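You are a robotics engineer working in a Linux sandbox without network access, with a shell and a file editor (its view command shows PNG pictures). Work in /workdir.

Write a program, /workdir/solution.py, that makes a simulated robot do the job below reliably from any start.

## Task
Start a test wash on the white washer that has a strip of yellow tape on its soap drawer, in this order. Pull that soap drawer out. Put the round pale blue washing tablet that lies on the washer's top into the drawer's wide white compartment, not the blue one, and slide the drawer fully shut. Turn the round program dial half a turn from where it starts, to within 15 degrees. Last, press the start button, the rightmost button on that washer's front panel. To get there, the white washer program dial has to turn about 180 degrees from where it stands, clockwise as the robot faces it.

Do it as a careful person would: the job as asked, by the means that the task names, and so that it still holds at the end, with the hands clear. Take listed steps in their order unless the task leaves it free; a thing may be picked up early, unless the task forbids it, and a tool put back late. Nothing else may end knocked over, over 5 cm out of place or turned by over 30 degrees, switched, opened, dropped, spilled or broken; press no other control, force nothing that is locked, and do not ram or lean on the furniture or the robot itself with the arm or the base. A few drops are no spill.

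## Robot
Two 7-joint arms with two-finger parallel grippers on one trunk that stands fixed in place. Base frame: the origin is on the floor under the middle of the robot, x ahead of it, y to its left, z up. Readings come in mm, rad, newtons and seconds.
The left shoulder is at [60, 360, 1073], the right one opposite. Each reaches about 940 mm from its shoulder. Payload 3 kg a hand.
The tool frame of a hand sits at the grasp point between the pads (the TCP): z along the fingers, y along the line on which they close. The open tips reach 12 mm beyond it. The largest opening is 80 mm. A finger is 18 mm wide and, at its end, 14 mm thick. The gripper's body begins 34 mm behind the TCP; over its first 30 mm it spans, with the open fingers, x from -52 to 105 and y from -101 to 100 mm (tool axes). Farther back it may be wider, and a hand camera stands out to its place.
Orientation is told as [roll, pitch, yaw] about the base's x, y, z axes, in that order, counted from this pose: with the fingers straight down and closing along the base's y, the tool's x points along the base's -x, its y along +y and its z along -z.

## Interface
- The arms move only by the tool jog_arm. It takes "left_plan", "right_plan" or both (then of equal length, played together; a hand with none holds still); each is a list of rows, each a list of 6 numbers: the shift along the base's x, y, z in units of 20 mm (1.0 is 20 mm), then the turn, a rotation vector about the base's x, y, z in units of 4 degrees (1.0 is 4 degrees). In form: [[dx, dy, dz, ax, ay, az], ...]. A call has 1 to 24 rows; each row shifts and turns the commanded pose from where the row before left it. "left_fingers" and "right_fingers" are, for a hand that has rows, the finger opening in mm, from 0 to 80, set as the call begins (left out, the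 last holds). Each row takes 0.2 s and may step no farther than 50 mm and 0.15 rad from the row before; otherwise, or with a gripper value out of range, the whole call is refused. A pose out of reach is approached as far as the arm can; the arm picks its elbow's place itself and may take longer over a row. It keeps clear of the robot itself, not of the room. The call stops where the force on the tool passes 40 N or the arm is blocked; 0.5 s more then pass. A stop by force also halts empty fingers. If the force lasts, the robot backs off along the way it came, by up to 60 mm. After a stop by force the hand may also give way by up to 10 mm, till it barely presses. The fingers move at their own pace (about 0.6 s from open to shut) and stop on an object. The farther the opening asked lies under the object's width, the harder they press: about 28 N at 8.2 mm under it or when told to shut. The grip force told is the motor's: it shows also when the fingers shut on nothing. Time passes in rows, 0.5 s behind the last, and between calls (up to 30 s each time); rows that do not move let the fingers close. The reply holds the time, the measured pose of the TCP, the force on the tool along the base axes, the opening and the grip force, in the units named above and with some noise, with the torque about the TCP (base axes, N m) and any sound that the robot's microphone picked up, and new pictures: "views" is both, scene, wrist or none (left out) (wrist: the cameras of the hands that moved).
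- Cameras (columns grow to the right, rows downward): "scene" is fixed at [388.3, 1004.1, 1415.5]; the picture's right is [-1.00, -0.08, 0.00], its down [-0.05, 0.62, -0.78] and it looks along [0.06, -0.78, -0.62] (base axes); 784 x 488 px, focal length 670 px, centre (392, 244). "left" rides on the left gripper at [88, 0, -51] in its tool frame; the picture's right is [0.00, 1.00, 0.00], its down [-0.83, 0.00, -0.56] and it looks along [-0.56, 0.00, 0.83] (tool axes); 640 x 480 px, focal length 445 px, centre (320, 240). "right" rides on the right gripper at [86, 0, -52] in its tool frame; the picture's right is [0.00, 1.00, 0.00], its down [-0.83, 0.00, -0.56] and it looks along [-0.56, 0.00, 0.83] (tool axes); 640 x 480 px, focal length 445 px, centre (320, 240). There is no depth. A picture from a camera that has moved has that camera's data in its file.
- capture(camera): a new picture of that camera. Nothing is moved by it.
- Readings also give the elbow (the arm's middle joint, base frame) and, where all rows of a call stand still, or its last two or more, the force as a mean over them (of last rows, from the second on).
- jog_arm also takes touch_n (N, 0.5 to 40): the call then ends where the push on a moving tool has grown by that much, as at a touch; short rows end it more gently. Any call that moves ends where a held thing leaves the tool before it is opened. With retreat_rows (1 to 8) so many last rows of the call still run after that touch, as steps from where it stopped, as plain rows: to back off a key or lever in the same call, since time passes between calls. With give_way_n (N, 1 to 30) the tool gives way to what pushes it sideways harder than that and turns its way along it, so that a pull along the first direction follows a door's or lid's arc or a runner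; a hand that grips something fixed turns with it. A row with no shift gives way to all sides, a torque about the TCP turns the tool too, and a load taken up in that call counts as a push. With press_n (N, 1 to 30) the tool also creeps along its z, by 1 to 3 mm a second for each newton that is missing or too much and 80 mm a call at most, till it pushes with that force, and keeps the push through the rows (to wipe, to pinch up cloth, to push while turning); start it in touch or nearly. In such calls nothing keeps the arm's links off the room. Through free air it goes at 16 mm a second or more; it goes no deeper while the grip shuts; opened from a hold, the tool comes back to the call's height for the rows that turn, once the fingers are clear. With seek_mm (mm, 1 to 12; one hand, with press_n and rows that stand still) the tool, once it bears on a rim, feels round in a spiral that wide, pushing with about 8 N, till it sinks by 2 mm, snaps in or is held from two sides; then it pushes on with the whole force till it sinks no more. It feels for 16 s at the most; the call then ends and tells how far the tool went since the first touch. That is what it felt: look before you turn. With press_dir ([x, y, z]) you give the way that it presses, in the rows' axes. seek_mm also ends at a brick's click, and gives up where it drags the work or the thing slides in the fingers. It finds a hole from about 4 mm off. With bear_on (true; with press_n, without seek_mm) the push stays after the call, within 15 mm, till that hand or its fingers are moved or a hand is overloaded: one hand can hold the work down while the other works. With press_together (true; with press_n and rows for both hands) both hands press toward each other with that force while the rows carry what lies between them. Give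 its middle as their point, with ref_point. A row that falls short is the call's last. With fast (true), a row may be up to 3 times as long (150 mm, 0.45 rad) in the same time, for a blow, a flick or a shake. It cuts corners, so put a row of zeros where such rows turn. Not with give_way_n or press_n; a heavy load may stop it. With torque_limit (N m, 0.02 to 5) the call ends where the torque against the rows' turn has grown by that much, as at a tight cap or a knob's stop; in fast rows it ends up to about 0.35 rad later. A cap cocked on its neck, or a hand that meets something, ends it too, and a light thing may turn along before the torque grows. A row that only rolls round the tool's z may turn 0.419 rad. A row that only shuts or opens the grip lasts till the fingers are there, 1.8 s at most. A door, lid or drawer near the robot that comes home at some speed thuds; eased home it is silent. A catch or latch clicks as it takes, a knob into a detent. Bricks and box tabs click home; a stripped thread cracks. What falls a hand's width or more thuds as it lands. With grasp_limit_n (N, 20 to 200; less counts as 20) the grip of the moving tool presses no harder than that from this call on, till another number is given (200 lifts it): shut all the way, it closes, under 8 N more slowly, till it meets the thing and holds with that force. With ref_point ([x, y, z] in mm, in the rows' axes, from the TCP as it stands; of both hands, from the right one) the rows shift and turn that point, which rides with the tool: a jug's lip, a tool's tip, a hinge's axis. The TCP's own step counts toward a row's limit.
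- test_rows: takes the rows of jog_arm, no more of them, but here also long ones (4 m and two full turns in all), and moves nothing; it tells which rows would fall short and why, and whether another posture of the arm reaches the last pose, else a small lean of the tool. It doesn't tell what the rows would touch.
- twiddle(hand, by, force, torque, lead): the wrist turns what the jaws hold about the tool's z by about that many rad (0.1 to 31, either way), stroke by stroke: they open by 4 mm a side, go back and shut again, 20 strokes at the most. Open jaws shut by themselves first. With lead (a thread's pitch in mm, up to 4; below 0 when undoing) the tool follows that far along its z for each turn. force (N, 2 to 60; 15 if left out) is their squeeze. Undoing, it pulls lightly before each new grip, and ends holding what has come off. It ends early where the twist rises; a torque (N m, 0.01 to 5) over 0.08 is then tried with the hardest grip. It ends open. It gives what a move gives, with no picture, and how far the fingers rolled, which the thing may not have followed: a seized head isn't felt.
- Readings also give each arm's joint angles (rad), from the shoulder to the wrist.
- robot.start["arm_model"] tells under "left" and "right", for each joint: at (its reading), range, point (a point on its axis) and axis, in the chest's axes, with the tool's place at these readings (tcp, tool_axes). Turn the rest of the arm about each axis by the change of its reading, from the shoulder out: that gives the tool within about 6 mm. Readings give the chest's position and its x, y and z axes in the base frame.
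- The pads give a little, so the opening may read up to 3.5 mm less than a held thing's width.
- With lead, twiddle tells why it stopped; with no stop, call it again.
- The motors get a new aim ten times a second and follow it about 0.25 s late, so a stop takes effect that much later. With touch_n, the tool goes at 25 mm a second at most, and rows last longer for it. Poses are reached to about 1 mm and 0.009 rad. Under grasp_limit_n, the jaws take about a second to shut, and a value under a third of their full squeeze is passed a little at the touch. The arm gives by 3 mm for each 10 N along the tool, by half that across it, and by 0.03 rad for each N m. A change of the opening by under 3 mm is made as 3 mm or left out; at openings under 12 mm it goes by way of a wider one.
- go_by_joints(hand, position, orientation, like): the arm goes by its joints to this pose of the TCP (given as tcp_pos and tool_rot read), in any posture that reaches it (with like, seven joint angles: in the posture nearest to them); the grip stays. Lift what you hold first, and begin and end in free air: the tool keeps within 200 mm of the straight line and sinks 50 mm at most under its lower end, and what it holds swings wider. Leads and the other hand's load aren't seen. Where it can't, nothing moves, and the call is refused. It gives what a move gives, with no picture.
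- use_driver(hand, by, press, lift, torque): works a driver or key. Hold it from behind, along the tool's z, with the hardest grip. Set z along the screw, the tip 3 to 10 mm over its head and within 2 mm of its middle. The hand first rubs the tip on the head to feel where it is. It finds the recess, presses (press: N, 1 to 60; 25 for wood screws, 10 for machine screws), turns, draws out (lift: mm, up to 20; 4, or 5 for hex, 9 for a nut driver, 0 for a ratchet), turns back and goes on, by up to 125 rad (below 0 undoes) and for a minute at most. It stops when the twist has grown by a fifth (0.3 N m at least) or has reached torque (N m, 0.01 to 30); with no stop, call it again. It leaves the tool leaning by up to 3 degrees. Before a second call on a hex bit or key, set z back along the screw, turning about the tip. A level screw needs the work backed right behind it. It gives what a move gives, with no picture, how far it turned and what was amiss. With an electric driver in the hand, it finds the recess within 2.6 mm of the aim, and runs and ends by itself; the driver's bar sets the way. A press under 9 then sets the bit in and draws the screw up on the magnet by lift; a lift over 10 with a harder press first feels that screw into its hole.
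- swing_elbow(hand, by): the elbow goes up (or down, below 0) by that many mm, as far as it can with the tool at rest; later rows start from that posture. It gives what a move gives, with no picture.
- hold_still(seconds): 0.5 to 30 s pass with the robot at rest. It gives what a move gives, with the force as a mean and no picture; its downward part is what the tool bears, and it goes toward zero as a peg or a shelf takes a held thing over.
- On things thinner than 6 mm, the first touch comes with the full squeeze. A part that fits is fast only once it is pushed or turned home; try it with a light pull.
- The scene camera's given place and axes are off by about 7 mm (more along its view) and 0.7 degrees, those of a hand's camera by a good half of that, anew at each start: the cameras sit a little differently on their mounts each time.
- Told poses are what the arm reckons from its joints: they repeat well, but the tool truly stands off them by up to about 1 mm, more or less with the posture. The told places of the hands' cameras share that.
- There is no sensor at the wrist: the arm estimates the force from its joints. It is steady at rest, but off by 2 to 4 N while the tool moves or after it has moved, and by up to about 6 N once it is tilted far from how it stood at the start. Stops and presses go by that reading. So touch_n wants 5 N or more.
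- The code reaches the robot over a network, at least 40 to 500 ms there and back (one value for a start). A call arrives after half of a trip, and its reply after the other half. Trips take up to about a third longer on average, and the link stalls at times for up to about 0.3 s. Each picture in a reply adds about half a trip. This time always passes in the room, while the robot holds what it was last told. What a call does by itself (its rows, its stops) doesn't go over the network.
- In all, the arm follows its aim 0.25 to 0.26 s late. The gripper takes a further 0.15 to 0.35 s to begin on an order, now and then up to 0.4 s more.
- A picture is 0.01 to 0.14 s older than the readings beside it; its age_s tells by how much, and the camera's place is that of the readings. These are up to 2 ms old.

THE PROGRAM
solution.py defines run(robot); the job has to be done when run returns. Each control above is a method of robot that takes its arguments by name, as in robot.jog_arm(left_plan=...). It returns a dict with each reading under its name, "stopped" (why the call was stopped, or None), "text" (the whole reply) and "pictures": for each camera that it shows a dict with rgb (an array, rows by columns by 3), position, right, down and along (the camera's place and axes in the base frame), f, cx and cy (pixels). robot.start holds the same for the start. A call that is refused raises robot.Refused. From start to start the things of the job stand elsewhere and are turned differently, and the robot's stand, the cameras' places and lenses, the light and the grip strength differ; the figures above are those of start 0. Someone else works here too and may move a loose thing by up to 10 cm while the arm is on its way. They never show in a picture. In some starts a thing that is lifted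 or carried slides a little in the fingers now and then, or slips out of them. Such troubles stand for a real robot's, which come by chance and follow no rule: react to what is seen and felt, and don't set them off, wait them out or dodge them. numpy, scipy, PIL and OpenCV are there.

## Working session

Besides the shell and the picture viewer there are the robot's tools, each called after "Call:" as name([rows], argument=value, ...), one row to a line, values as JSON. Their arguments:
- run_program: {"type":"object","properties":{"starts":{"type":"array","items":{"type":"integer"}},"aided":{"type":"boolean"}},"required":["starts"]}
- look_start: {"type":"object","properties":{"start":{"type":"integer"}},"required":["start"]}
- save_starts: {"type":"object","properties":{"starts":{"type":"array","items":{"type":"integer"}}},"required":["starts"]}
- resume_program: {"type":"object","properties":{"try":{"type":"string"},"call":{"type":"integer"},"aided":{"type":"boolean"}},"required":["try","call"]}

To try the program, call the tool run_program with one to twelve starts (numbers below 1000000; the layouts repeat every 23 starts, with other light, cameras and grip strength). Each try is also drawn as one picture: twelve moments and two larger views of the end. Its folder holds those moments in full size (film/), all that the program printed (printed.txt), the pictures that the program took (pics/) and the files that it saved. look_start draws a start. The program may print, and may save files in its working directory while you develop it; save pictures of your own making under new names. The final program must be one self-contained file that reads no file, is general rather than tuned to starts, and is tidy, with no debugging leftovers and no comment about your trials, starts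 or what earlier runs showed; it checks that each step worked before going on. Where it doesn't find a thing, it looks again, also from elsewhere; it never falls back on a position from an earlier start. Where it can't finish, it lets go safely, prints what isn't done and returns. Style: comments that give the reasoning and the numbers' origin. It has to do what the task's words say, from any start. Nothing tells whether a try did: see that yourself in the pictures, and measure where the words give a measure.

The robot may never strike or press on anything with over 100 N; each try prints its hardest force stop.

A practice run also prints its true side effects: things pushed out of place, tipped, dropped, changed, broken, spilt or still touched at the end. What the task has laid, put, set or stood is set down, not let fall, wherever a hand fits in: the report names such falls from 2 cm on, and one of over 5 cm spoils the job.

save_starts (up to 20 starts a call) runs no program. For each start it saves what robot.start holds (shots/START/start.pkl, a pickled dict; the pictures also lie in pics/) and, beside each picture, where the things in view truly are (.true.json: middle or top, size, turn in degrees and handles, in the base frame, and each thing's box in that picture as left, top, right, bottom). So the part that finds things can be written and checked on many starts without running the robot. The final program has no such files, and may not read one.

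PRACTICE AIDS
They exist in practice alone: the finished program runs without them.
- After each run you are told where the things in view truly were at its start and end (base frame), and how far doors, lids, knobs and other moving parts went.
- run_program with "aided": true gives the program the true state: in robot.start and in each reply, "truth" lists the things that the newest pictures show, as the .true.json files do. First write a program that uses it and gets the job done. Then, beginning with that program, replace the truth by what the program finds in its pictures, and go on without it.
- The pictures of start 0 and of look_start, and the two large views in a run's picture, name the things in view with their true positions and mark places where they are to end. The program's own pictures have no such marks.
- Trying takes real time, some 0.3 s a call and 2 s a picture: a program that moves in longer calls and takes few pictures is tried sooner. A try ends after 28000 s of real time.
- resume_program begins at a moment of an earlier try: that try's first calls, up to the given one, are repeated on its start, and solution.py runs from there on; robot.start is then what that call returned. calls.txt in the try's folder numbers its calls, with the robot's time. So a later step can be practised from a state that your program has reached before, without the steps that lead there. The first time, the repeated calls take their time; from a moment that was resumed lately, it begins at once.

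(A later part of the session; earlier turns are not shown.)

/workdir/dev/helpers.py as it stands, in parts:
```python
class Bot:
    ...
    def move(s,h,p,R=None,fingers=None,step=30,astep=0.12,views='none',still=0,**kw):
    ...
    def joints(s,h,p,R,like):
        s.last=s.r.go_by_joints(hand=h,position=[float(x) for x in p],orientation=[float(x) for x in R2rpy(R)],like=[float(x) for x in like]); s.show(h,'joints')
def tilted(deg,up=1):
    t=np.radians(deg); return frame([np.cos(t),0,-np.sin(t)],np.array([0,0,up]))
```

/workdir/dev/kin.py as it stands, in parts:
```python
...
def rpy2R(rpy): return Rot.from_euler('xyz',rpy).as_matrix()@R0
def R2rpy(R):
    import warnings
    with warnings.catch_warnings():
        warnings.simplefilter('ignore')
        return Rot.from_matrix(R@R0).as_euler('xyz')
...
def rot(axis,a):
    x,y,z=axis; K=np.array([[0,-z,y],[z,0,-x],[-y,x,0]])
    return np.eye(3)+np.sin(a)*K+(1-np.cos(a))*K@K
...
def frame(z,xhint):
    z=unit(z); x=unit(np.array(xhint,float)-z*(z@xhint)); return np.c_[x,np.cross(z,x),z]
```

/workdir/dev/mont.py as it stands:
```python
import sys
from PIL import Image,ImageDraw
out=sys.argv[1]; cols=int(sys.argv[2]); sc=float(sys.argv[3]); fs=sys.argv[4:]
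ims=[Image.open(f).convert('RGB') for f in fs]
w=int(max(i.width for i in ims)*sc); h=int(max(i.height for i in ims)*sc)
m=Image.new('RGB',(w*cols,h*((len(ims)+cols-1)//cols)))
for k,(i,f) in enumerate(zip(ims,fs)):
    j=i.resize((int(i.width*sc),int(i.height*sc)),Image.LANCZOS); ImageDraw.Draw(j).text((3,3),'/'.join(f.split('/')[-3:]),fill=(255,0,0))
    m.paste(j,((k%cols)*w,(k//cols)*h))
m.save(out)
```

View /workdir/pics/m.png

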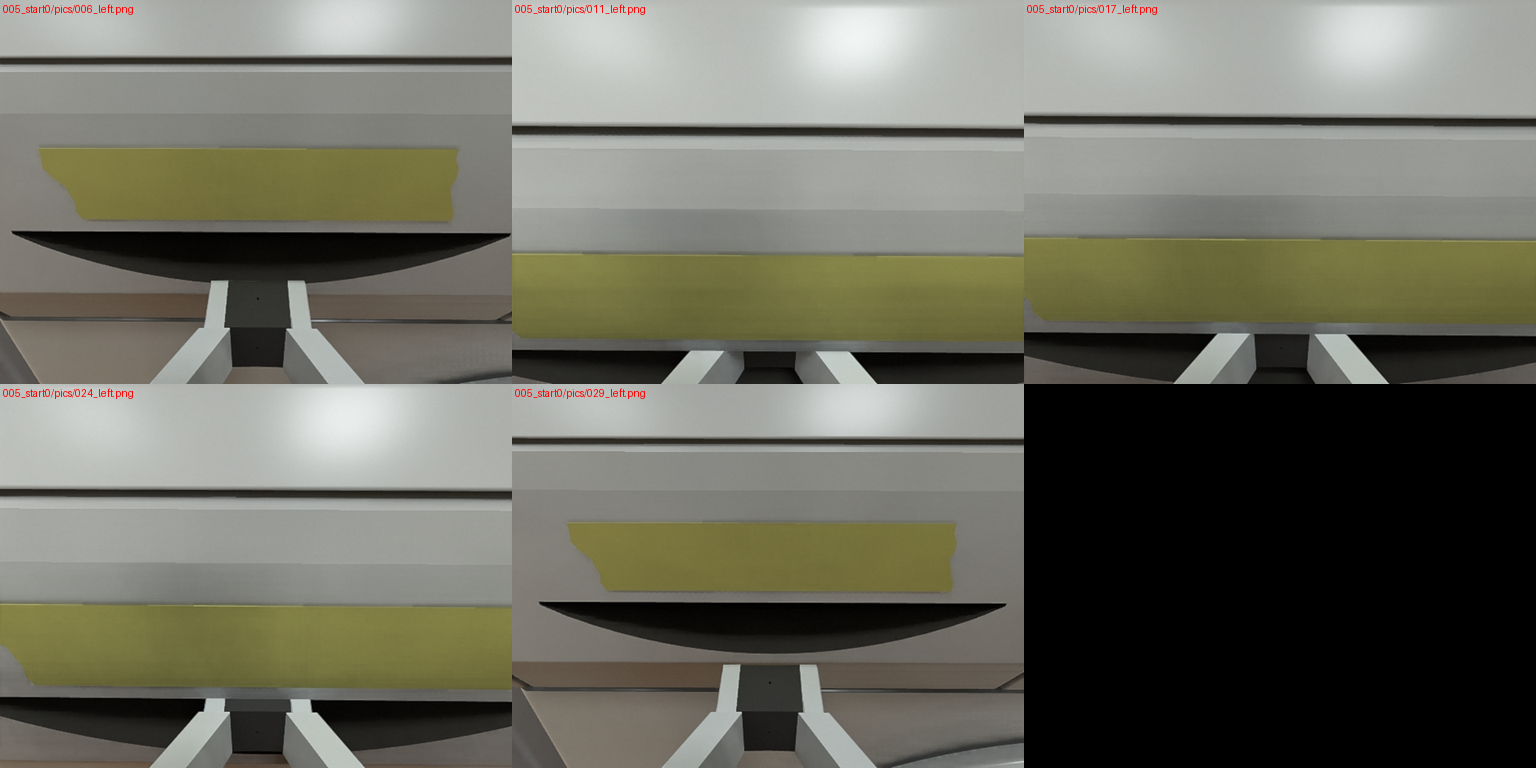

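```bash
cd /workdir; cat > dev/e3.py <<'E'
def run(robot):
    b=Bot(robot); h='left'; R=tilted(0)
    b.joints(h,[440,521,860],R,[-1.66,1.0,0.77,2.46,2.13,1.07,-0.55])
    b.move(h,[450,521,790],R@rot([0,0,1],np.pi/2),fingers=0,views='wrist')
    b.move(h,[470,521,790],R@rot([0,0,1],np.pi),views='wrist')
    b.move(h,[497,521,775],R@rot([0,0,1],np.pi),views='wrist')
    b.move(h,[450,521,790],R@rot([0,0,1],np.pi/2))
    b.move(h,[490,521,762],R,still=2)
    print('in'); b.move(h,[526,521,762],R,step=3,touch_n=8)
    print('spread')
    for g in (30,45,60,70):
        b.move(h,[526,521,762],R,fingers=g,still=5,views='wrist')
    for x in (521,516,506,486,466,446,426,406,386):
        b.move(h,[x,521,762],R,step=5,still=2,views='both' if x in(506,446,386) else 'none')
        print([t['now'] for t in b.last.get('truth',[]) if 'drawer' in t['name']] if isinstance(b.last.get('truth'),list) else b.last.get('truth'))
E
cat dev/kin.py dev/helpers.py dev/e3.py > solution.py
```

```text
(no output)
```

Call:
run_program(starts=[0], aided=true)

```text
start 0: the program ran to its end; ended at 48 s after 20 calls; force stops 0; side effects: none; picture: runs/006_start0/film.png
truly, at the start (base frame, mm): white washer soap drawer middle [574.0, 531.0, 770.0], slid to 0.0 (shut 0.0, open 170.0); washing tablet middle [687.0, 395.0, 857.0], turned -90.0 degrees; white washer program dial middle [508.0, 331.0, 777.0], turned to 0.0 degrees (shut 0.0, open 324.0); white washer start button middle [517.0, 153.0, 772.0], slid to -0.0 (shut 0.0, open 2.0); masking tape strip middle [518.0, 522.0, 792.0], turned -90.0 degrees; white washer no spin button middle [517.0, 186.0, 772.0], slid to -0.0 (shut 0.0, open 2.0); white washer rinse plus button middle [517.0, 209.0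, 772.0], slid to -0.0 (shut 0.0, open 2.0)
truly, at the end (base frame, mm): white washer soap drawer middle [574.0, 531.0, 770.0], slid to 0.0 (shut 0.0, open 170.0); washing tablet middle [687.0, 395.0, 857.0], turned -90.0 degrees; white washer program dial middle [508.0, 331.0, 777.0], turned to 0.0 degrees (shut 0.0, open 324.0); white washer start button middle [517.0, 153.0, 772.0], slid to -0.0 (shut 0.0, open 2.0); masking tape strip middle [518.0, 522.0, 792.0], turned -90.0 degrees; white washer rinse plus button middle [517.0, 209.0, 772.0], slid to -0.0 (shut 0.0, open 2.0); white washer no spin button middle [517.0, 186.0, 772.0], slid to -0.0 (shut 0.0, open 2.0); white washer door middle [526.0, 337.0, 468.0], turned to 0.0 degrees (shut 0.0, open 135.0)
truly, parts that move: white washer soap drawer slides from 0 (shut) to 170 (open) mm: 0 at the start, 0 to 0 on the way, 0 at the end; white washer program dial turns from 0 (shut) to 324 (open) degrees: 0 at the start, 0 to 0 on the way, 0 at the end; white washer start button slides from 0 (shut) to 2 (open) mm: -0 at the start, -0 to -0 on the way, -0 at the end; white washer no spin button slides from 0 (shut) to 2 (open) mm: -0 at the start, -0 to -0 on the way, -0 at the end; white washer rinse plus button slides from 0 (shut) to 2 (open) mm: -0 at the start, -0 to -0 on the way, -0 at the end; white washer door turns from 0 (shut) to 135 (open) degrees: 0 at the start, 0 to 0 on the way, 0 at the end
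67, -0.03, -0.32] gap 0.0 21.7 stop None
move t 16.5 [450.5, 521.5, 790.4] [-1.566, -0.002, 1.572] F [0.5, 4.3, -0.3] M [-0.37, -0.05, -0.49] gap 0.0 21.6 stop None
move t 20.6 [489.7, 521.4, 762.7] [3.067, 1.571, -0.073] F [-0.3, 4.2, 0.3] M [-0.57, -0.07, -0.4] gap 0.0 22.2 stop None
in
move t 24.0 [526.3, 520.6, 761.6] [3.011, 1.571, -0.127] F [0.3, 4.3, -1.3] M [-0.49, -0.37, -0.4] gap 0.0 22.4 stop None
spread
move t 26.0 [525.9, 521.9, 761.8] [3.109, 1.571, -0.038] F [-0.7, 3.4, 0.1] M [-0.61, -0.1, -0.34] gap 29.9 0.2 stop None
move t 28.1 [526.2, 520.6, 761.6] [-3.091, 1.571, 0.052] F [-0.5, 4.6, 0.0] M [-0.54, -0.15, -0.46] gap 45.0 0.0 stop None
move t 30.3 [526.0, 520.6, 762.8] [-3.135, 1.571, 0.009] F [0.0, 4.5, -0.3] M [-0.55, -0.12, -0.47] gap 60.1 0.1 stop None
move t 32.5 [525.7, 521.2, 761.8] [-3.039, 1.571, 0.098] F [0.1, 4.1, 0.3] M [-0.54, 0.06, -0.46] gap 69.8 0.0 stop None
move t 34.1 [521.7, 521.2, 762.0] [-3.02, 1.571, 0.125] F [0.4, 4.5, 0.0] M [-0.5, -0.13, -0.47] gap 69.8 0.0 stop None
[0.0]
move t 35.8 [515.5, 521.1, 762.1] [-2.986, 1.571, 0.159] F [1.5, 3.9, 0.2] M [-0.28, 0.06, -0.43] gap 69.8 0.0 stop None
[0.0]
move t 37.4 [505.6, 521.0, 762.0] [-2.89, 1.571, 0.246] F [1.4, 2.8, -0.7] M [-0.19, -0.24, -0.26] gap 69.8 0.1 stop None
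[0.0]
move t 39.7 [485.9, 520.5, 762.1] [2.927, 1.571, -0.211] F [0.1, 3.7, -1.4] M [-0.33, -0.18, -0.31] gap 69.8 0.0 stop None
[0.0]
move t 41.7 [466.3, 521.3, 762.1] [3.138, 1.571, -0.01] F [0.4, 5.0, -1.1] M [-0.42, -0.45, -0.5] gap 69.8 0.1 stop None
[0.0]
move t 44.0 [446.3, 520.5, 761.8] [-2.957, 1.565, 0.187] F [-0.4, 3.3, -0.8] M [-0.34, -0.27, -0.32] gap 69.8 0.1 stop None
[0.0]
move t 45.9 [433.3, 520.7, 761.9] [-2.939, 1.567, 0.204] F [0.5, 3.9, -0.6] M [-0.32, -0.02, -0.35] gap 69.8 0.0 stop None
    ["left hand out of reach, approached as far as the arm can: row 4 (row 4: the arm would meet the robot's body; short by 4.0 mm and 0.0 rad)"]
[0.0]
move t 46.9 [433.4, 520.6, 761.9] [-2.955, 1.566, 0.188] F [0.5, 3.9, -0.6] M [-0.34, -0.04, -0.36] gap 69.8 0.0 stop None
    ["left hand out of reach, approached as far as the arm can: row 1 (row 1: the arm would meet the robot's body; short by 5.0 mm and 0.0 rad)"]
[0.0]
move t 48.0 [433.4, 520.6, 761.9] [-2.942, 1.565, 0.201] F [0.4, 3.9, -0.5] M [-0.34, -0.04, -0.36] gap 69.8 0.0 stop None
    ["left hand out of reach, approached as far as the arm can: row 1 (row 1: the arm would meet the robot's body; short by 5.0 mm and 0.0 rad)"]
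[0.0]
```

```bash
cd /workdir; head -8 runs/006_start0/printed.txt | cut -c1-200; python3 - <<'E'
import cv2,numpy as np,glob
fs=sorted(glob.glob('runs/006_start0/pics/*left.png'))
print(fs)
ims=[(255*(cv2.imread(fs[i])/255.)**0.5).astype(np.uint8) for i in (1,2,3,7)]
cv2.imwrite('pics/m.png',np.vstack([np.hstack(ims[:2]),np.hstack(ims[2:])]))
E
```

```text
joints t 4.1 [439.7, 521.2, 860.0] [-0.415, 1.571, 2.726] F [-0.5, 3.2, -1.0] M [-0.38, -0.35, -0.43] gap 79.9 0.1 q [-1.909, 0.71, 0.901, 2.796, 2.115, 1.155, -0.382] stop None
move t 7.7 [449.6, 521.2, 790.2] [-1.573, 0.0, 1.571] F [-0.3, 2.9, 0.7] M [-0.43, -0.01, -0.12] gap 0.0 21.8 stop None
move t 11.6 [471.0, 521.0, 789.6] [2.047, -1.564, -2.047] F [-0.8, 4.1, -0.6] M [-0.47, -0.3, -0.48] gap 0.0 22.4 stop None
move t 12.8 [496.4, 521.5, 775.1] [-1.208, -1.564, 1.209] F [0.9, 4.1, 0.6] M [-0.67, -0.03, -0.32] gap 0.0 21.7 stop None
move t 16.5 [450.5, 521.5, 790.4] [-1.566, -0.002, 1.572] F [0.5, 4.3, -0.3] M [-0.37, -0.05, -0.49] gap 0.0 21.6 stop None
move t 20.6 [489.7, 521.4, 762.7] [3.067, 1.571, -0.073] F [-0.3, 4.2, 0.3] M [-0.57, -0.07, -0.4] gap 0.0 22.2 stop None
in
move t 24.0 [526.3, 520.6, 761.6] [3.011, 1.571, -0.127] F [0.3, 4.3, -1.3] M [-0.49, -0.37, -0.4] gap 0.0 22.4 stop None
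['runs/006_start0/pics/000_left.png', 'runs/006_start0/pics/002_left.png', 'runs/006_start0/pics/004_left.png', 'runs/006_start0/pics/005_left.png', 'runs/006_start0/pics/011_left.png', 'runs/006_start0/pics/013_left.png', 'runs/006_start0/pics/014_left.png', 'runs/006_start0/pics/015_left.png', 'runs/006_start0/pics/019_left.png', 'runs/006_start0/pics/022_left.png', 'runs/006_start0/pics/025_left.png']
```

View /workdir/pics/m.png

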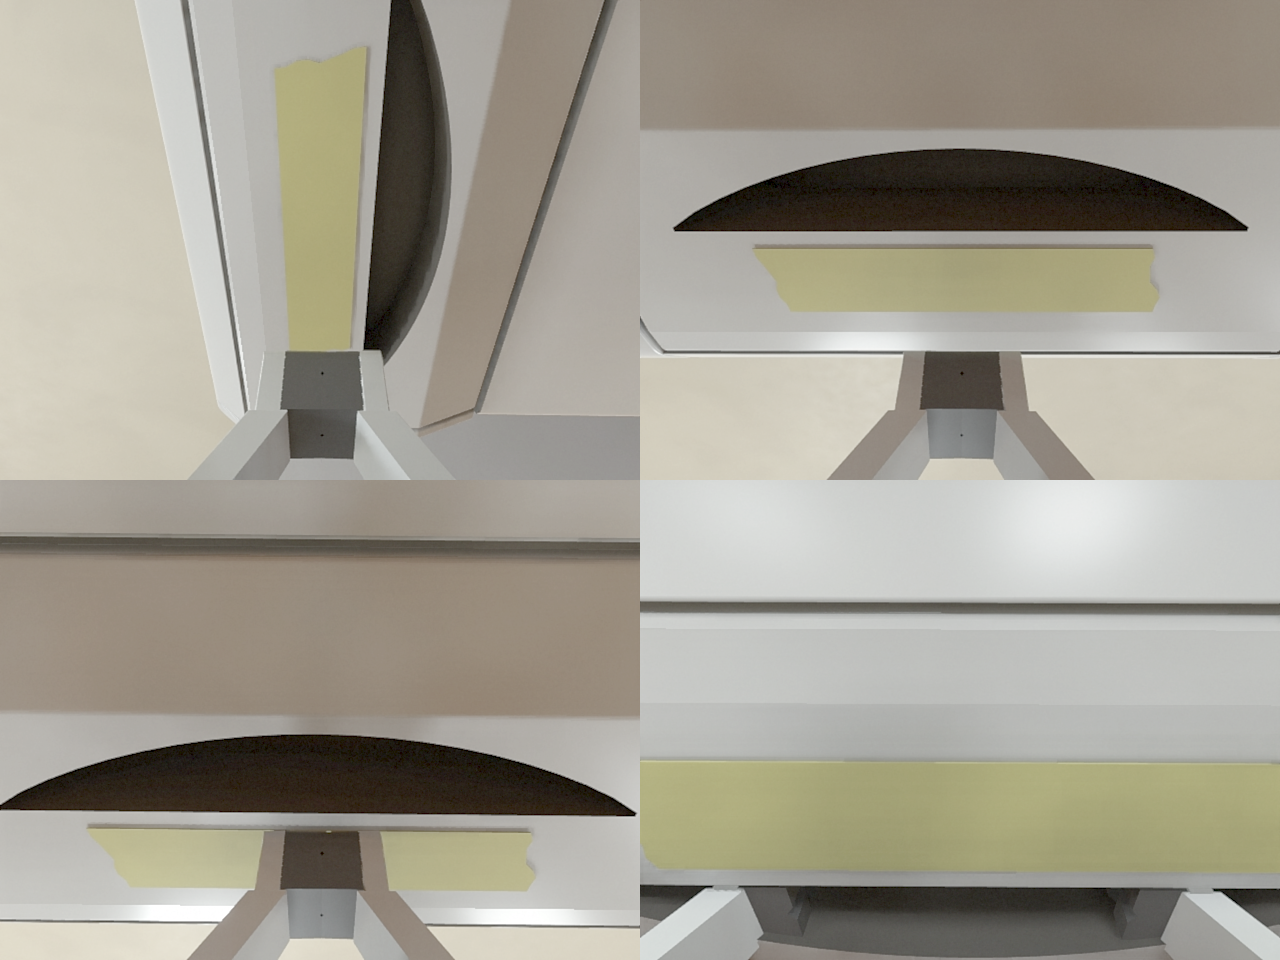

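```bash
cd /workdir; cat runs/006_start0/calls.txt | head -9; cat >> dev/helpers.py <<'E'
def now(b,name='drawer'):
    t=b.last.get('truth')
    if isinstance(t,dict): t=t.get('things',[])
    return [x['now'] for x in t or [] if name in x['name']]
E
cat > dev/e4.py <<'E'
def run(robot):
    b=Bot(robot); h='left'; R=tilted(0)
    b.move(h,[526,521,767],R,step=2,still=3)
    for x in (523,520,516,510,500,485,470,455):
        b.move(h,[x,521,767],R,step=3,still=3,views='scene' if x in (510,455) else 'none')
        print(now(b))
    b.move(h,[455,521,762],R,still=2)
    b.move(h,[445,521,762],R,still=2,views='both')
E
cat dev/kin.py dev/helpers.py dev/e4.py > solution.py
```

```text
1 4.1 s go_by_joints
2 7.7 s jog_arm
3 11.6 s jog_arm
4 12.8 s jog_arm
5 16.5 s jog_arm
6 20.6 s jog_arm
7 24.0 s jog_arm
8 26.0 s jog_arm
9 28.1 s jog_arm
```

Call:
resume_program(try="runs/006_start0", call=7, aided=true)

```text
start 0: the program ran to its end; ended at 46 s after 11 calls; force stops 1, the hardest at 40 N; side effects: washer c drawer is still touched; picture: runs/007_start0/film.png
truly, at the start (base frame, mm): white washer soap drawer middle [574.0, 531.0, 770.0], slid to 0.0 (shut 0.0, open 170.0); washing tablet middle [687.0, 395.0, 857.0], turned -90.0 degrees; white washer program dial middle [508.0, 331.0, 777.0], turned to 0.0 degrees (shut 0.0, open 324.0); white washer start button middle [517.0, 153.0, 772.0], slid to -0.0 (shut 0.0, open 2.0); masking tape strip middle [518.0, 522.0, 792.0], turned -90.0 degrees; white washer no spin button middle [517.0, 186.0, 772.0], slid to -0.0 (shut 0.0, open 2.0); white washer rinse plus button middle [517.0, 209.0, 772.0], slid to -0.0 (shut 0.0, open 2.0)
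truly, at the end (base frame, mm): white washer soap drawer middle [494.0, 532.0, 770.0], slid to 79.6 (shut 0.0, open 170.0); washing tablet middle [687.0, 395.0, 857.0], turned -90.0 degrees; white washer program dial middle [508.0, 331.0, 777.0], turned to 0.0 degrees (shut 0.0, open 324.0); white washer start button middle [517.0, 153.0, 772.0], slid to -0.0 (shut 0.0, open 2.0); masking tape strip middle [439.0, 522.0, 792.0], turned -90.0 degrees; white washer softener bay middle [579.0, 466.0, 771.0], slid to -0.0 (shut 0.0, open 12.0); white washer rinse plus button middle [517.0, 209.0, 772.0], slid to -0.0 (shut 0.0, open 2.0); white washer no spin button middle [517.0, 186.0, 772.0], slid to -0.0 (shut 0.0, open 2.0); white washer door middle [526.0, 337.0, 468.0], turned to 0.0 degrees (shut 0.0, open 135.0)
truly, parts that move: white washer soap drawer slides from 0 (shut) to 170 (open) mm: 0 at the start, 0 to 79.6 on the way, 79.6 at the end; white washer program dial turns from 0 (shut) to 324 (open) degrees: 0 at the start, 0 to 0 on the way, 0 at the end; white washer start button slides from 0 (shut) to 2 (open) mm: -0 at the start, -0 to -0 on the way, -0 at the end; white washer no spin button slides from 0 (shut) to 2 (open) mm: -0 at the start, -0 to -0 on the way, -0 at the end; white washer rinse plus button slides from 0 (shut) to 2 (open) mm: -0 at the start, -0 to -0 on the way, -0 at the end; white washer door turns from 0 (shut) to 135 (open) degrees: 0 at the start, 0 to 0 on the way, 0 at the end; white washer softener bay slides from 0 (shut) to 12 (open) mm: -0 at the start, -0 to -0 on the way, -0 at the end
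move t 26.0 [526.2, 521.7, 765.2] [-2.485, 1.569, 0.651] F [0.1, 2.4, -6.8] M [-0.32, -0.22, -0.38] gap 0.0 21.6 stop None
move t 27.8 [523.3, 521.7, 765.1] [-1.798, 1.569, 1.349] F [2.1, 5.8, -13.7] M [-0.35, -0.27, -0.44] gap 0.0 21.6 stop None
[2.8]
move t 29.6 [519.0, 521.7, 765.1] [2.656, 1.571, -0.494] F [1.7, 8.2, -22.1] M [-0.09, -0.52, -0.27] gap 0.0 22.3 stop None
[7.0]
move t 31.4 [515.5, 521.8, 765.0] [-0.691, 1.567, 2.459] F [1.2, 10.0, -27.2] M [-0.27, -0.41, -0.49] gap 0.0 21.9 stop None
[10.5]
move t 33.2 [509.5, 521.7, 765.0] [-2.564, 1.569, 0.581] F [1.3, 7.7, -33.8] M [-0.04, -0.31, -0.24] gap 0.0 21.3 stop None
[16.7]
move t 34.8 [504.6, 520.9, 765.1] [-2.533, 1.569, 0.611] F [-1.8, 5.0, -6.8] M [-0.34, -0.6, -0.55] gap 8.3 0.1 stop stopped in row 3 (left hand): the force on the tool passed its limit at 40 N (the readings are from after the stop); the commanded pose is now the measured one
    ['stops so far: 1, the hardest at 40 N', 'stopped in row 3 (left hand): the force on the tool passed its limit at 40 N (the readings are from after the stop); the commanded pose is now the measured one']
[22.2]
move t 37.6 [485.1, 520.4, 765.1] [-1.252, 1.569, 1.892] F [2.6, -0.1, -14.7] M [-0.13, -0.3, -0.22] gap 0.4 0.5 stop None
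    ['stops so far: 1, the hardest at 40 N']
[41.0]
move t 40.3 [469.4, 520.6, 765.1] [-0.963, 1.569, 2.18] F [1.3, -1.1, -22.5] M [-0.25, -0.35, -0.11] gap 0.4 0.8 stop None
    ['stops so far: 1, the hardest at 40 N']
[57.2]
move t 42.7 [454.2, 520.9, 764.9] [-0.347, 1.567, 2.789] F [1.4, -2.2, -29.7] M [-0.05, -0.47, -0.03] gap 1.1 3.2 stop None
    ['stops so far: 1, the hardest at 40 N']
[72.1]
move t 44.3 [455.3, 520.8, 765.2] [-2.999, 1.565, 0.145] F [-0.5, -0.9, -16.5] M [-0.08, -0.4, -0.21] gap 0.7 2.1 stop None
    ['stops so far: 1, the hardest at 40 N']
move t 45.7 [446.4, 521.5, 765.0] [1.458, 1.566, -1.683] F [1.6, -0.2, -8.0] M [-0.15, -0.32, -0.34] gap 0.7 1.8 stop None
    ['stops so far: 1, the hardest at 40 N']
```

```bash
cd /workdir; ls runs/007_start0/pics; python3 dev/mont.py pics/m.png 2 1 $(ls runs/007_start0/pics/*.png | tail -2)
```

```text
018_scene.json
018_scene.png
023_scene.json
023_scene.png
025_left.json
025_left.png
025_scene.json
025_scene.png
```

View /workdir/pics/m.png

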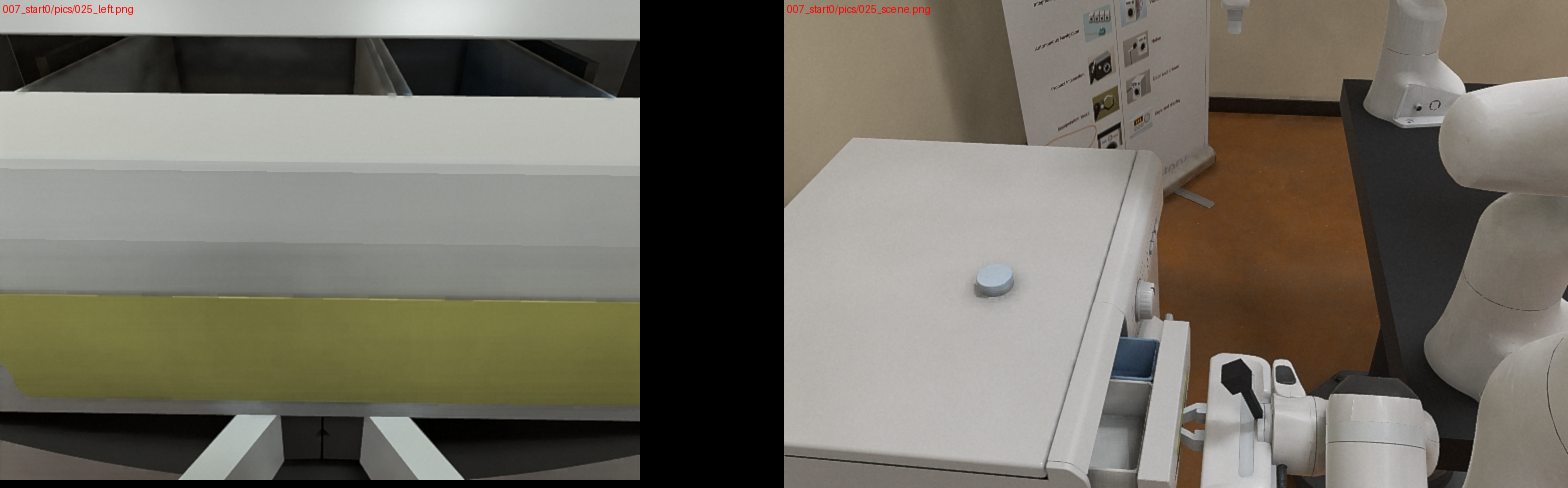

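```bash
cd /workdir; cat > dev/helpers.py <<'E'
class Bot:
    def __init__(s,robot):
        s.r=robot; s.last=robot.start
        s.cmd={h:s.pose(h) for h in ('left','right')}
    def pose(s,h): return np.array(s.last[h+'_tcp_pos'],float),rpy2R(s.last[h+'_tool_rot'])
    def show(s,h,tag=''):
        l=s.last; R=s.pose(h)[1]
        print(tag,'t',l['clock'],l[h+'_tcp_pos'],'z',np.round(R[:,2],2),'F',l[h+'_wrist_force'],'M',l[h+'_moment'],'gap',l[h+'_finger_gap'],l[h+'_gripper_force'],'q',np.round(l[h+'_joint angles'],2))
        extra=[x[:200] for x in l['text'].split('\n') if not x.startswith(('left_','right_','clock','chest','left joints allow','right joints allow'))]
        if extra: print('   ',extra)
    def rows(s,h,p,R,step=30,astep=0.12):
        p0,Ra=s.cmd[h]
        d=np.array(p,float)-p0; w=Rot.from_matrix(R@Ra.T).as_rotvec()
        n=max(1,int(np.ceil(max(np.linalg.norm(d)/step,np.linalg.norm(w)/astep))))
        return [[float(x) for x in np.r_[d/n/20,np.degrees(w)/n/4]]]*n
    def move(s,h,p,R=None,fingers=None,step=30,astep=0.12,views='none',still=0,**kw):
        R=s.cmd[h][1] if R is None else R
        rows=s.rows(h,p,R,step,astep)+[[0]*6]*still
        ok=True
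        while rows:
            a={h+'_plan':rows[:24]}; rows=rows[24:]
            if fingers is not None: a[h+'_fingers']=fingers
            s.last=s.r.jog_arm(views='none' if rows else views,**a,**kw)
            if s.last['stopped'] or 'out of reach' in s.last['text']: ok=False; break
        s.cmd[h]=(np.array(p,float),R) if ok and 'press_n' not in kw else s.pose(h)
        s.show(h,'move')
        return ok
    def test(s,h,p,R):
        t=s.r.test_rows(**{h+'_plan':s.rows(h,p,R,1000,3)}); print('test',np.round(p),np.round(R[:,2],2),t['text'] if len(t['text'])<400 else t); return t
    def joints(s,h,p,R,like):
        s.last=s.r.go_by_joints(hand=h,position=[float(x) for x in p],orientation=[float(x) for x in R2rpy(R)],like=[float(x) for x in like]); s.show(h,'joints')
        s.cmd[h]=(np.array(p,float),R)
def tilted(deg,up=1):
    t=np.radians(deg); return frame([np.cos(t),0,-np.sin(t)],np.array([0,0,up]))
def now(b,name='drawer'):
    t=b.last.get('truth')
    if isinstance(t,dict): t=t.get('things',[])
    return [x['now'] for x in t or [] if name in x['name']]
E
cat > dev/e5.py <<'E'
def run(robot):
    b=Bot(robot); h='left'; R=tilted(10)
    b.joints(h,[440,521,900],R,[-1.66,1.0,0.77,2.46,2.13,1.07,-0.55])
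    b.move(h,[490,521,767],R,fingers=0,still=2)
    for t in (0,5,10,15):
        b.test(h,[350,521,762],tilted(t))
    print('in'); b.move(h,[520,521,762],R,step=3,touch_n=8)
    print('down'); b.move(h,[520,521,752],R,step=1,touch_n=8,views='wrist')
    p=b.cmd[h][0]
    b.move(h,p+[0,0,-1.5],R,still=3)
    p=b.cmd[h][0]
    for d in (20,60,100,140,160):
        b.move(h,p+[-d,0,0],R,step=6,still=2,views='scene'); print(now(b))
    b.move(h,p+[-160,0,2.5],R,still=2)
    b.move(h,p+[-180,0,6],R,step=5,still=2,views='both'); print(now(b))
    b.move(h,p+[-180,0,140],tilted(20),views='both')
    b.move(h,[400,521,940],tilted(40),views='both')
    b.move(h,[430,521,940],tilted(60),views='both')
E
cat dev/kin.py dev/helpers.py dev/e5.py > solution.py
```

```text
(no output)
```

Call:
run_program(starts=[0], aided=true)

```text
start 0: the program crashed; ended at 23 s after 12 calls; force stops 0; side effects: washer c drawer is still touched; picture: runs/008_start0/film.png
truly, at the start (base frame, mm): white washer soap drawer middle [574.0, 531.0, 770.0], slid to 0.0 (shut 0.0, open 170.0); washing tablet middle [687.0, 395.0, 857.0], turned -90.0 degrees; white washer program dial middle [508.0, 331.0, 777.0], turned to 0.0 degrees (shut 0.0, open 324.0); white washer start button middle [517.0, 153.0, 772.0], slid to -0.0 (shut 0.0, open 2.0); masking tape strip middle [518.0, 522.0, 792.0], turned -90.0 degrees; white washer no spin button middle [517.0, 186.0, 772.0], slid to -0.0 (shut 0.0, open 2.0); white washer rinse plus button middle [517.0, 209.0, 772.0], slid to -0.0 (shut 0.0, open 2.0)
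truly, at the end (base frame, mm): white washer soap drawer middle [475.0, 532.0, 770.0], slid to 98.4 (shut 0.0, open 170.0); washing tablet middle [687.0, 395.0, 857.0], turned -90.0 degrees; white washer soap drawer top [529.0, 559.0, 746.0], turned -90.0 degrees; white washer program dial middle [508.0, 331.0, 777.0], turned to 0.0 degrees (shut 0.0, open 324.0); white washer start button middle [517.0, 153.0, 772.0], slid to -0.0 (shut 0.0, open 2.0); masking tape strip middle [420.0, 522.0, 792.0], turned -90.0 degrees; white washer softener bay middle [560.0, 466.0, 771.0], slid to -0.0 (shut 0.0, open 12.0); white washer rinse plus button middle [517.0, 209.0, 772.0], slid to -0.0 (shut 0.0, open 2.0); white washer no spin button middle [517.0, 186.0, 772.0], slid to -0.0 (shut 0.0, open 2.0); white washer door middle [526.0, 337.0, 468.0], turned to 0.0 degrees (shut 0.0, open 135.0)
truly, parts that move: white washer soap drawer slides from 0 (shut) to 170 (open) mm: 0 at the start, 0 to 98.4 on the way, 98.4 at the end; white washer program dial turns from 0 (shut) to 324 (open) degrees: 0 at the start, 0 to 0 on the way, 0 at the end; white washer start button slides from 0 (shut) to 2 (open) mm: -0 at the start, -0 to -0 on the way, -0 at the end; white washer no spin button slides from 0 (shut) to 2 (open) mm: -0 at the start, -0 to -0 on the way, -0 at the end; white washer rinse plus button slides from 0 (shut) to 2 (open) mm: -0 at the start, -0 to -0 on the way, -0 at the end; white washer door turns from 0 (shut) to 135 (open) degrees: 0 at the start, 0 to 0 on the way, 0 at the end; white washer softener bay slides from 0 (shut) to 12 (open) mm: -0 at the start, -0 to -0 on the way, -0 at the end
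joints t 4.5 [440.3, 521.7, 900.2] z [ 0.98 -0.   -0.18] F [0.0, 3.3, -0.3] M [-0.53, -0.17, -0.35] gap 79.9 0.1 q [-2.17  0.38  1.37  2.88  2.34  1.   -0.13]
move t 6.8 [489.6, 520.8, 766.5] z [ 0.99 -0.   -0.17] F [-0.3, 3.2, 0.3] M [-0.48, -0.12, -0.27] gap 0.0 21.6 q [-1.59  0.94  0.72  2.54  2.27  1.03 -0.5 ]
test [350 521 762] [ 1.  0. -0.] left hand would fall short: row 1 (row 1: the arm would meet the robot's body; short by 34.0 mm and 0.035 rad; no clear posture reaches the last pose from here; it does with the tool turned by [0.0, -0.192, -0.192] rad about the base axes)
test [350 521 762] [ 1.    0.   -0.09] every row is in reach
test [350 521 762] [ 0.98  0.   -0.17] every row is in reach
test [350 521 762] [ 0.97  0.   -0.26] every row is in reach
in
move t 11.1 [519.7, 521.0, 761.1] z [ 0.99 -0.   -0.17] F [-1.1, 2.3, 0.5] M [-0.48, -0.18, -0.3] gap 0.0 21.8 q [-1.52  0.98  0.73  2.47  2.32  1.01 -0.5 ]
down
move t 12.9 [519.6, 521.0, 760.2] z [ 0.99 -0.   -0.17] F [0.6, 3.2, 0.6] M [-0.69, -0.12, -0.21] gap 0.0 21.5 q [-1.52  0.98  0.73  2.47  2.32  1.01 -0.5 ]
    ["stopped in row 5 (left hand): the force on the tool changed by as much as was asked; the commanded pose now lies on the row's line, as far along as the tool got"]
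move t 14.7 [519.5, 521.0, 760.1] z [ 0.99 -0.   -0.17] F [-0.7, 3.1, 7.1] M [-0.67, -0.16, -0.19] gap 0.0 22.1 q [-1.52  0.98  0.73  2.47  2.31  1.01 -0.5 ]
move t 16.8 [500.3, 520.7, 760.3] z [ 0.99  0.   -0.17] F [2.4, 4.0, 6.6] M [-0.33, -0.07, -0.51] gap 0.0 22.0 q [-1.55  0.96  0.71  2.51  2.29  1.03 -0.5 ]
[18.3]
move t 19.5 [460.8, 520.8, 760.2] z [ 0.99  0.   -0.17] F [1.0, 3.9, 6.9] M [-0.36, -0.2, -0.26] gap 0.0 22.0 q [-1.61  0.92  0.66  2.6   2.21  1.08 -0.49]
[57.9]
move t 22.3 [420.3, 520.9, 760.1] z [ 0.99  0.01 -0.17] F [1.5, 3.5, 7.9] M [-0.33, -0.12, -0.26] gap 0.0 21.7 q [-1.68  0.88  0.61  2.67  2.12  1.11 -0.49]
Traceback (most recent call last):
  File "solution.py", line 93, in run
    b.move(h,p+[-d,0,0],R,step=6,still=2,views='scene'); print(now(b))
                                                               ~~~^^^
  File "solution.py", line 80, in now
    return [x['now'] for x in t or [] if name in x['name']]
            ~^^^^^^^
KeyError: 'now'
```

```bash
cd /workdir; cat $(ls -d runs/*/ | tail -1)printed.txt | head -24
```

```text
joints t 4.5 [440.3, 521.7, 900.2] z [ 0.98 -0.   -0.18] F [0.0, 3.3, -0.3] M [-0.53, -0.17, -0.35] gap 79.9 0.1 q [-2.17  0.38  1.37  2.88  2.34  1.   -0.13]
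move t 6.8 [489.6, 520.8, 766.5] z [ 0.99 -0.   -0.17] F [-0.3, 3.2, 0.3] M [-0.48, -0.12, -0.27] gap 0.0 21.6 q [-1.59  0.94  0.72  2.54  2.27  1.03 -0.5 ]
test [350 521 762] [ 1.  0. -0.] left hand would fall short: row 1 (row 1: the arm would meet the robot's body; short by 34.0 mm and 0.035 rad; no clear posture reaches the last pose from here; it does with the tool turned by [0.0, -0.192, -0.192] rad about the base axes)
test [350 521 762] [ 1.    0.   -0.09] every row is in reach
test [350 521 762] [ 0.98  0.   -0.17] every row is in reach
test [350 521 762] [ 0.97  0.   -0.26] every row is in reach
in
move t 11.1 [519.7, 521.0, 761.1] z [ 0.99 -0.   -0.17] F [-1.1, 2.3, 0.5] M [-0.48, -0.18, -0.3] gap 0.0 21.8 q [-1.52  0.98  0.73  2.47  2.32  1.01 -0.5 ]
down
move t 12.9 [519.6, 521.0, 760.2] z [ 0.99 -0.   -0.17] F [0.6, 3.2, 0.6] M [-0.69, -0.12, -0.21] gap 0.0 21.5 q [-1.52  0.98  0.73  2.47  2.32  1.01 -0.5 ]
    ["stopped in row 5 (left hand): the force on the tool changed by as much as was asked; the commanded pose now lies on the row's line, as far along as the tool got"]
move t 14.7 [519.5, 521.0, 760.1] z [ 0.99 -0.   -0.17] F [-0.7, 3.1, 7.1] M [-0.67, -0.16, -0.19] gap 0.0 22.1 q [-1.52  0.98  0.73  2.47  2.31  1.01 -0.5 ]
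move t 16.8 [500.3, 520.7, 760.3] z [ 0.99  0.   -0.17] F [2.4, 4.0, 6.6] M [-0.33, -0.07, -0.51] gap 0.0 22.0 q [-1.55  0.96  0.71  2.51  2.29  1.03 -0.5 ]
[18.3]
move t 19.5 [460.8, 520.8, 760.2] z [ 0.99  0.   -0.17] F [1.0, 3.9, 6.9] M [-0.36, -0.2, -0.26] gap 0.0 22.0 q [-1.61  0.92  0.66  2.6   2.21  1.08 -0.49]
[57.9]
move t 22.3 [420.3, 520.9, 760.1] z [ 0.99  0.01 -0.17] F [1.5, 3.5, 7.9] M [-0.33, -0.12, -0.26] gap 0.0 21.7 q [-1.68  0.88  0.61  2.67  2.12  1.11 -0.49]
Traceback (most recent call last):
  File "solution.py", line 93, in run
    b.move(h,p+[-d,0,0],R,step=6,still=2,views='scene'); print(now(b))
```

```bash
cd /workdir; sed -i "s/if name in x\['name'\]\]/if name in x['name'] and 'now' in x]/" dev/helpers.py
cat > dev/e6.py <<'E'
def run(robot):
    b=Bot(robot); h='left'; R=tilted(10)
    p=b.cmd[h][0]+[0,0,-1]; b.cmd[h]=(p,R)
    for x in (380,360,350):
        b.move(h,[x,p[1],p[2]],R,step=6,still=2,views='scene'); print(now(b))
    print(b.last['truth'])
    b.move(h,[350,p[1],762],R,still=2)
    b.move(h,[322,521,767],R,step=5,still=2,views='both'); print(now(b))
    b.move(h,[322,521,880],tilted(20),views='both',fingers=80)
    b.move(h,[380,559,900],tilted(30),views='both')
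    b.move(h,[430,559,900],tilted(55),views='both')
E
cat dev/kin.py dev/helpers.py dev/e6.py > solution.py
```

```text
(no output)
```

Call:
resume_program(try="runs/008_start0", call=12, aided=true)

```text
start 0: the program ran to its end; ended at 40 s after 8 calls; force stops 0; side effects: none; picture: runs/009_start0/film.png
truly, at the start (base frame, mm): white washer soap drawer middle [574.0, 531.0, 770.0], slid to 0.0 (shut 0.0, open 170.0); washing tablet middle [687.0, 395.0, 857.0], turned -90.0 degrees; white washer program dial middle [508.0, 331.0, 777.0], turned to 0.0 degrees (shut 0.0, open 324.0); white washer start button middle [517.0, 153.0, 772.0], slid to -0.0 (shut 0.0, open 2.0); masking tape strip middle [518.0, 522.0, 792.0], turned -90.0 degrees; white washer no spin button middle [517.0, 186.0, 772.0], slid to -0.0 (shut 0.0, open 2.0); white washer rinse plus button middle [517.0, 209.0, 772.0], slid to -0.0 (shut 0.0, open 2.0)
truly, at the end (base frame, mm): white washer soap drawer middle [404.0, 532.0, 770.0], slid to 169.5 (shut 0.0, open 170.0); washing tablet middle [687.0, 395.0, 857.0], turned -90.0 degrees; white washer soap drawer top [458.0, 559.0, 746.0], turned -90.0 degrees; white washer program dial middle [508.0, 331.0, 777.0], turned to 0.0 degrees (shut 0.0, open 324.0); white washer start button middle [517.0, 153.0, 772.0], slid to -0.0 (shut 0.0, open 2.0); white washer softener bay middle [489.0, 466.0, 771.0], slid to -0.0 (shut 0.0, open 12.0); white washer no spin button middle [517.0, 186.0, 772.0], slid to -0.0 (shut 0.0, open 2.0); white washer rinse plus button middle [517.0, 209.0, 772.0], slid to -0.0 (shut 0.0, open 2.0)
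truly, parts that move: white washer soap drawer slides from 0 (shut) to 170 (open) mm: 0 at the start, 0 to 169.5 on the way, 169.5 at the end; white washer program dial turns from 0 (shut) to 324 (open) degrees: 0 at the start, 0 to 0 on the way, 0 at the end; white washer start button slides from 0 (shut) to 2 (open) mm: -0 at the start, -0 to -0 on the way, -0 at the end; white washer no spin button slides from 0 (shut) to 2 (open) mm: -0 at the start, -0 to -0 on the way, -0 at the end; white washer rinse plus button slides from 0 (shut) to 2 (open) mm: -0 at the start, -0 to -0 on the way, -0 at the end; white washer door turns from 0 (shut) to 135 (open) degrees: 0 at the start, 0 to 0 on the way, 0 at the end; white washer softener bay slides from 0 (shut) to 12 (open) mm: -0 at the start, -0 to -0 on the way, -0 at the end
, 770.0], 'handles': [[350.0, 521.0, 778.0]], 'moves': 'slides', 'axis': [-1.0, 0.0, 0.0], 'now': 168.8, 'shut_open': [0.0, 170.0]}, {'name': 'washing tablet', 'centre': [687.0, 395.0, 857.0], 'size': [44.0, 44.0, 18.0], 'yaw': -90.0, 'tilt': 0, 'foot_top_z': [848.0, 866.0]}, {'name': 'white washer soap drawer', 'top': [458.0, 559.0, 746.0], 'size': [107.0, 120.0], 'yaw': -90.0}, {'name': 'white washer program dial', 'centre': [508.0, 331.0, 777.0], 'handles': [[505.0, 331.0, 777.0]], 'moves': 'turns', 'axis': [1.0, 0.0, 0.0], 'pivot': [519.0, 331.0, 777.0], 'now': 0.0, 'shut_open': [0.0, 324.0]}, {'name': 'white washer start button', 'centre': [517.0, 153.0, 772.0], 'handles': [[515.0, 153.0, 772.0]], 'moves': 'slides', 'axis': [1.0, 0.0, 0.0], 'now': -0.0, 'shut_open': [0.0, 2.0]}, {'name': 'masking tape strip', 'centre': [349.0, 522.0, 792.0], 'size': [118.0, 25.0, 1.0], 'yaw': -90.0, 'tilt': 90, 'foot_top_z': [780.0, 805.0]}, {'name': 'white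 washer softener bay', 'centre': [489.0, 466.0, 771.0], 'moves': 'slides', 'axis': [0.0, 0.0, 1.0], 'now': -0.0, 'shut_open': [0.0, 12.0]}, {'name': 'white washer rinse plus button', 'centre': [517.0, 209.0, 772.0], 'handles': [[515.0, 209.0, 772.0]], 'moves': 'slides', 'axis': [1.0, 0.0, 0.0], 'now': -0.0, 'shut_open': [0.0, 2.0]}, {'name': 'white washer no spin button', 'centre': [517.0, 186.0, 772.0], 'handles': [[515.0, 186.0, 772.0]], 'moves': 'slides', 'axis': [1.0, 0.0, 0.0], 'now': -0.0, 'shut_open': [0.0, 2.0]}, {'name': 'white washer door', 'centre': [526.0, 337.0, 468.0], 'handles': [[500.0, 131.0, 468.0]], 'moves': 'turns', 'axis': [0.0, 0.0, -1.0], 'pivot': [518.0, 557.0, 468.0], 'now': 0.0, 'shut_open': [0.0, 135.0]}]
move t 30.6 [349.7, 520.7, 761.3] z [ 0.98  0.   -0.17] F [0.9, 2.9, -1.3] M [-0.53, -0.34, -0.3] gap 0.0 21.9 q [-1.78  0.8   0.49  2.77  1.92  1.15 -0.46]
move t 33.1 [321.6, 521.3, 766.1] z [ 0.98  0.   -0.17] F [-0.1, 3.5, 0.1] M [-0.43, -0.11, -0.32] gap 0.0 21.3 q [-1.84  0.76  0.44  2.81  1.82  1.16 -0.44]
[169.5]
move t 36.0 [320.6, 521.2, 878.7] z [ 0.94  0.   -0.34] F [-0.4, 3.2, -1.0] M [-0.43, -0.17, -0.26] gap 79.6 0.1 q [-2.84  0.85  1.53  3.03  2.01  0.4  -0.31]
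move t 37.9 [379.2, 559.0, 899.0] z [ 0.86  0.   -0.5 ] F [0.0, 1.7, -1.5] M [-0.53, -0.17, -0.19] gap 79.6 0.2 q [-2.58  0.68  1.68  2.81  2.34  0.28 -0.24]
move t 39.9 [429.2, 559.2, 899.5] z [ 0.57 -0.   -0.82] F [-1.3, 0.8, -0.7] M [-0.37, -0.25, -0.15] gap 79.6 0.1 q [-2.03  0.4   1.53  2.5   2.5  -0.12  0.02]
```

```bash
cd /workdir; ls runs/009_start0/pics; python3 dev/mont.py pics/m.png 2 1 $(ls runs/009_start0/pics/*left.png | tail -3) $(ls runs/009_start0/pics/*scene.png | tail -1)
```

```text
016_scene.json
016_scene.png
017_scene.json
017_scene.png
018_scene.json
018_scene.png
019_scene.json
019_scene.png
021_left.json
021_left.png
021_scene.json
021_scene.png
022_left.json
022_left.png
022_scene.json
022_scene.png
023_left.json
023_left.png
023_scene.json
023_scene.png
024_left.json
024_left.png
024_scene.json
024_scene.png
```

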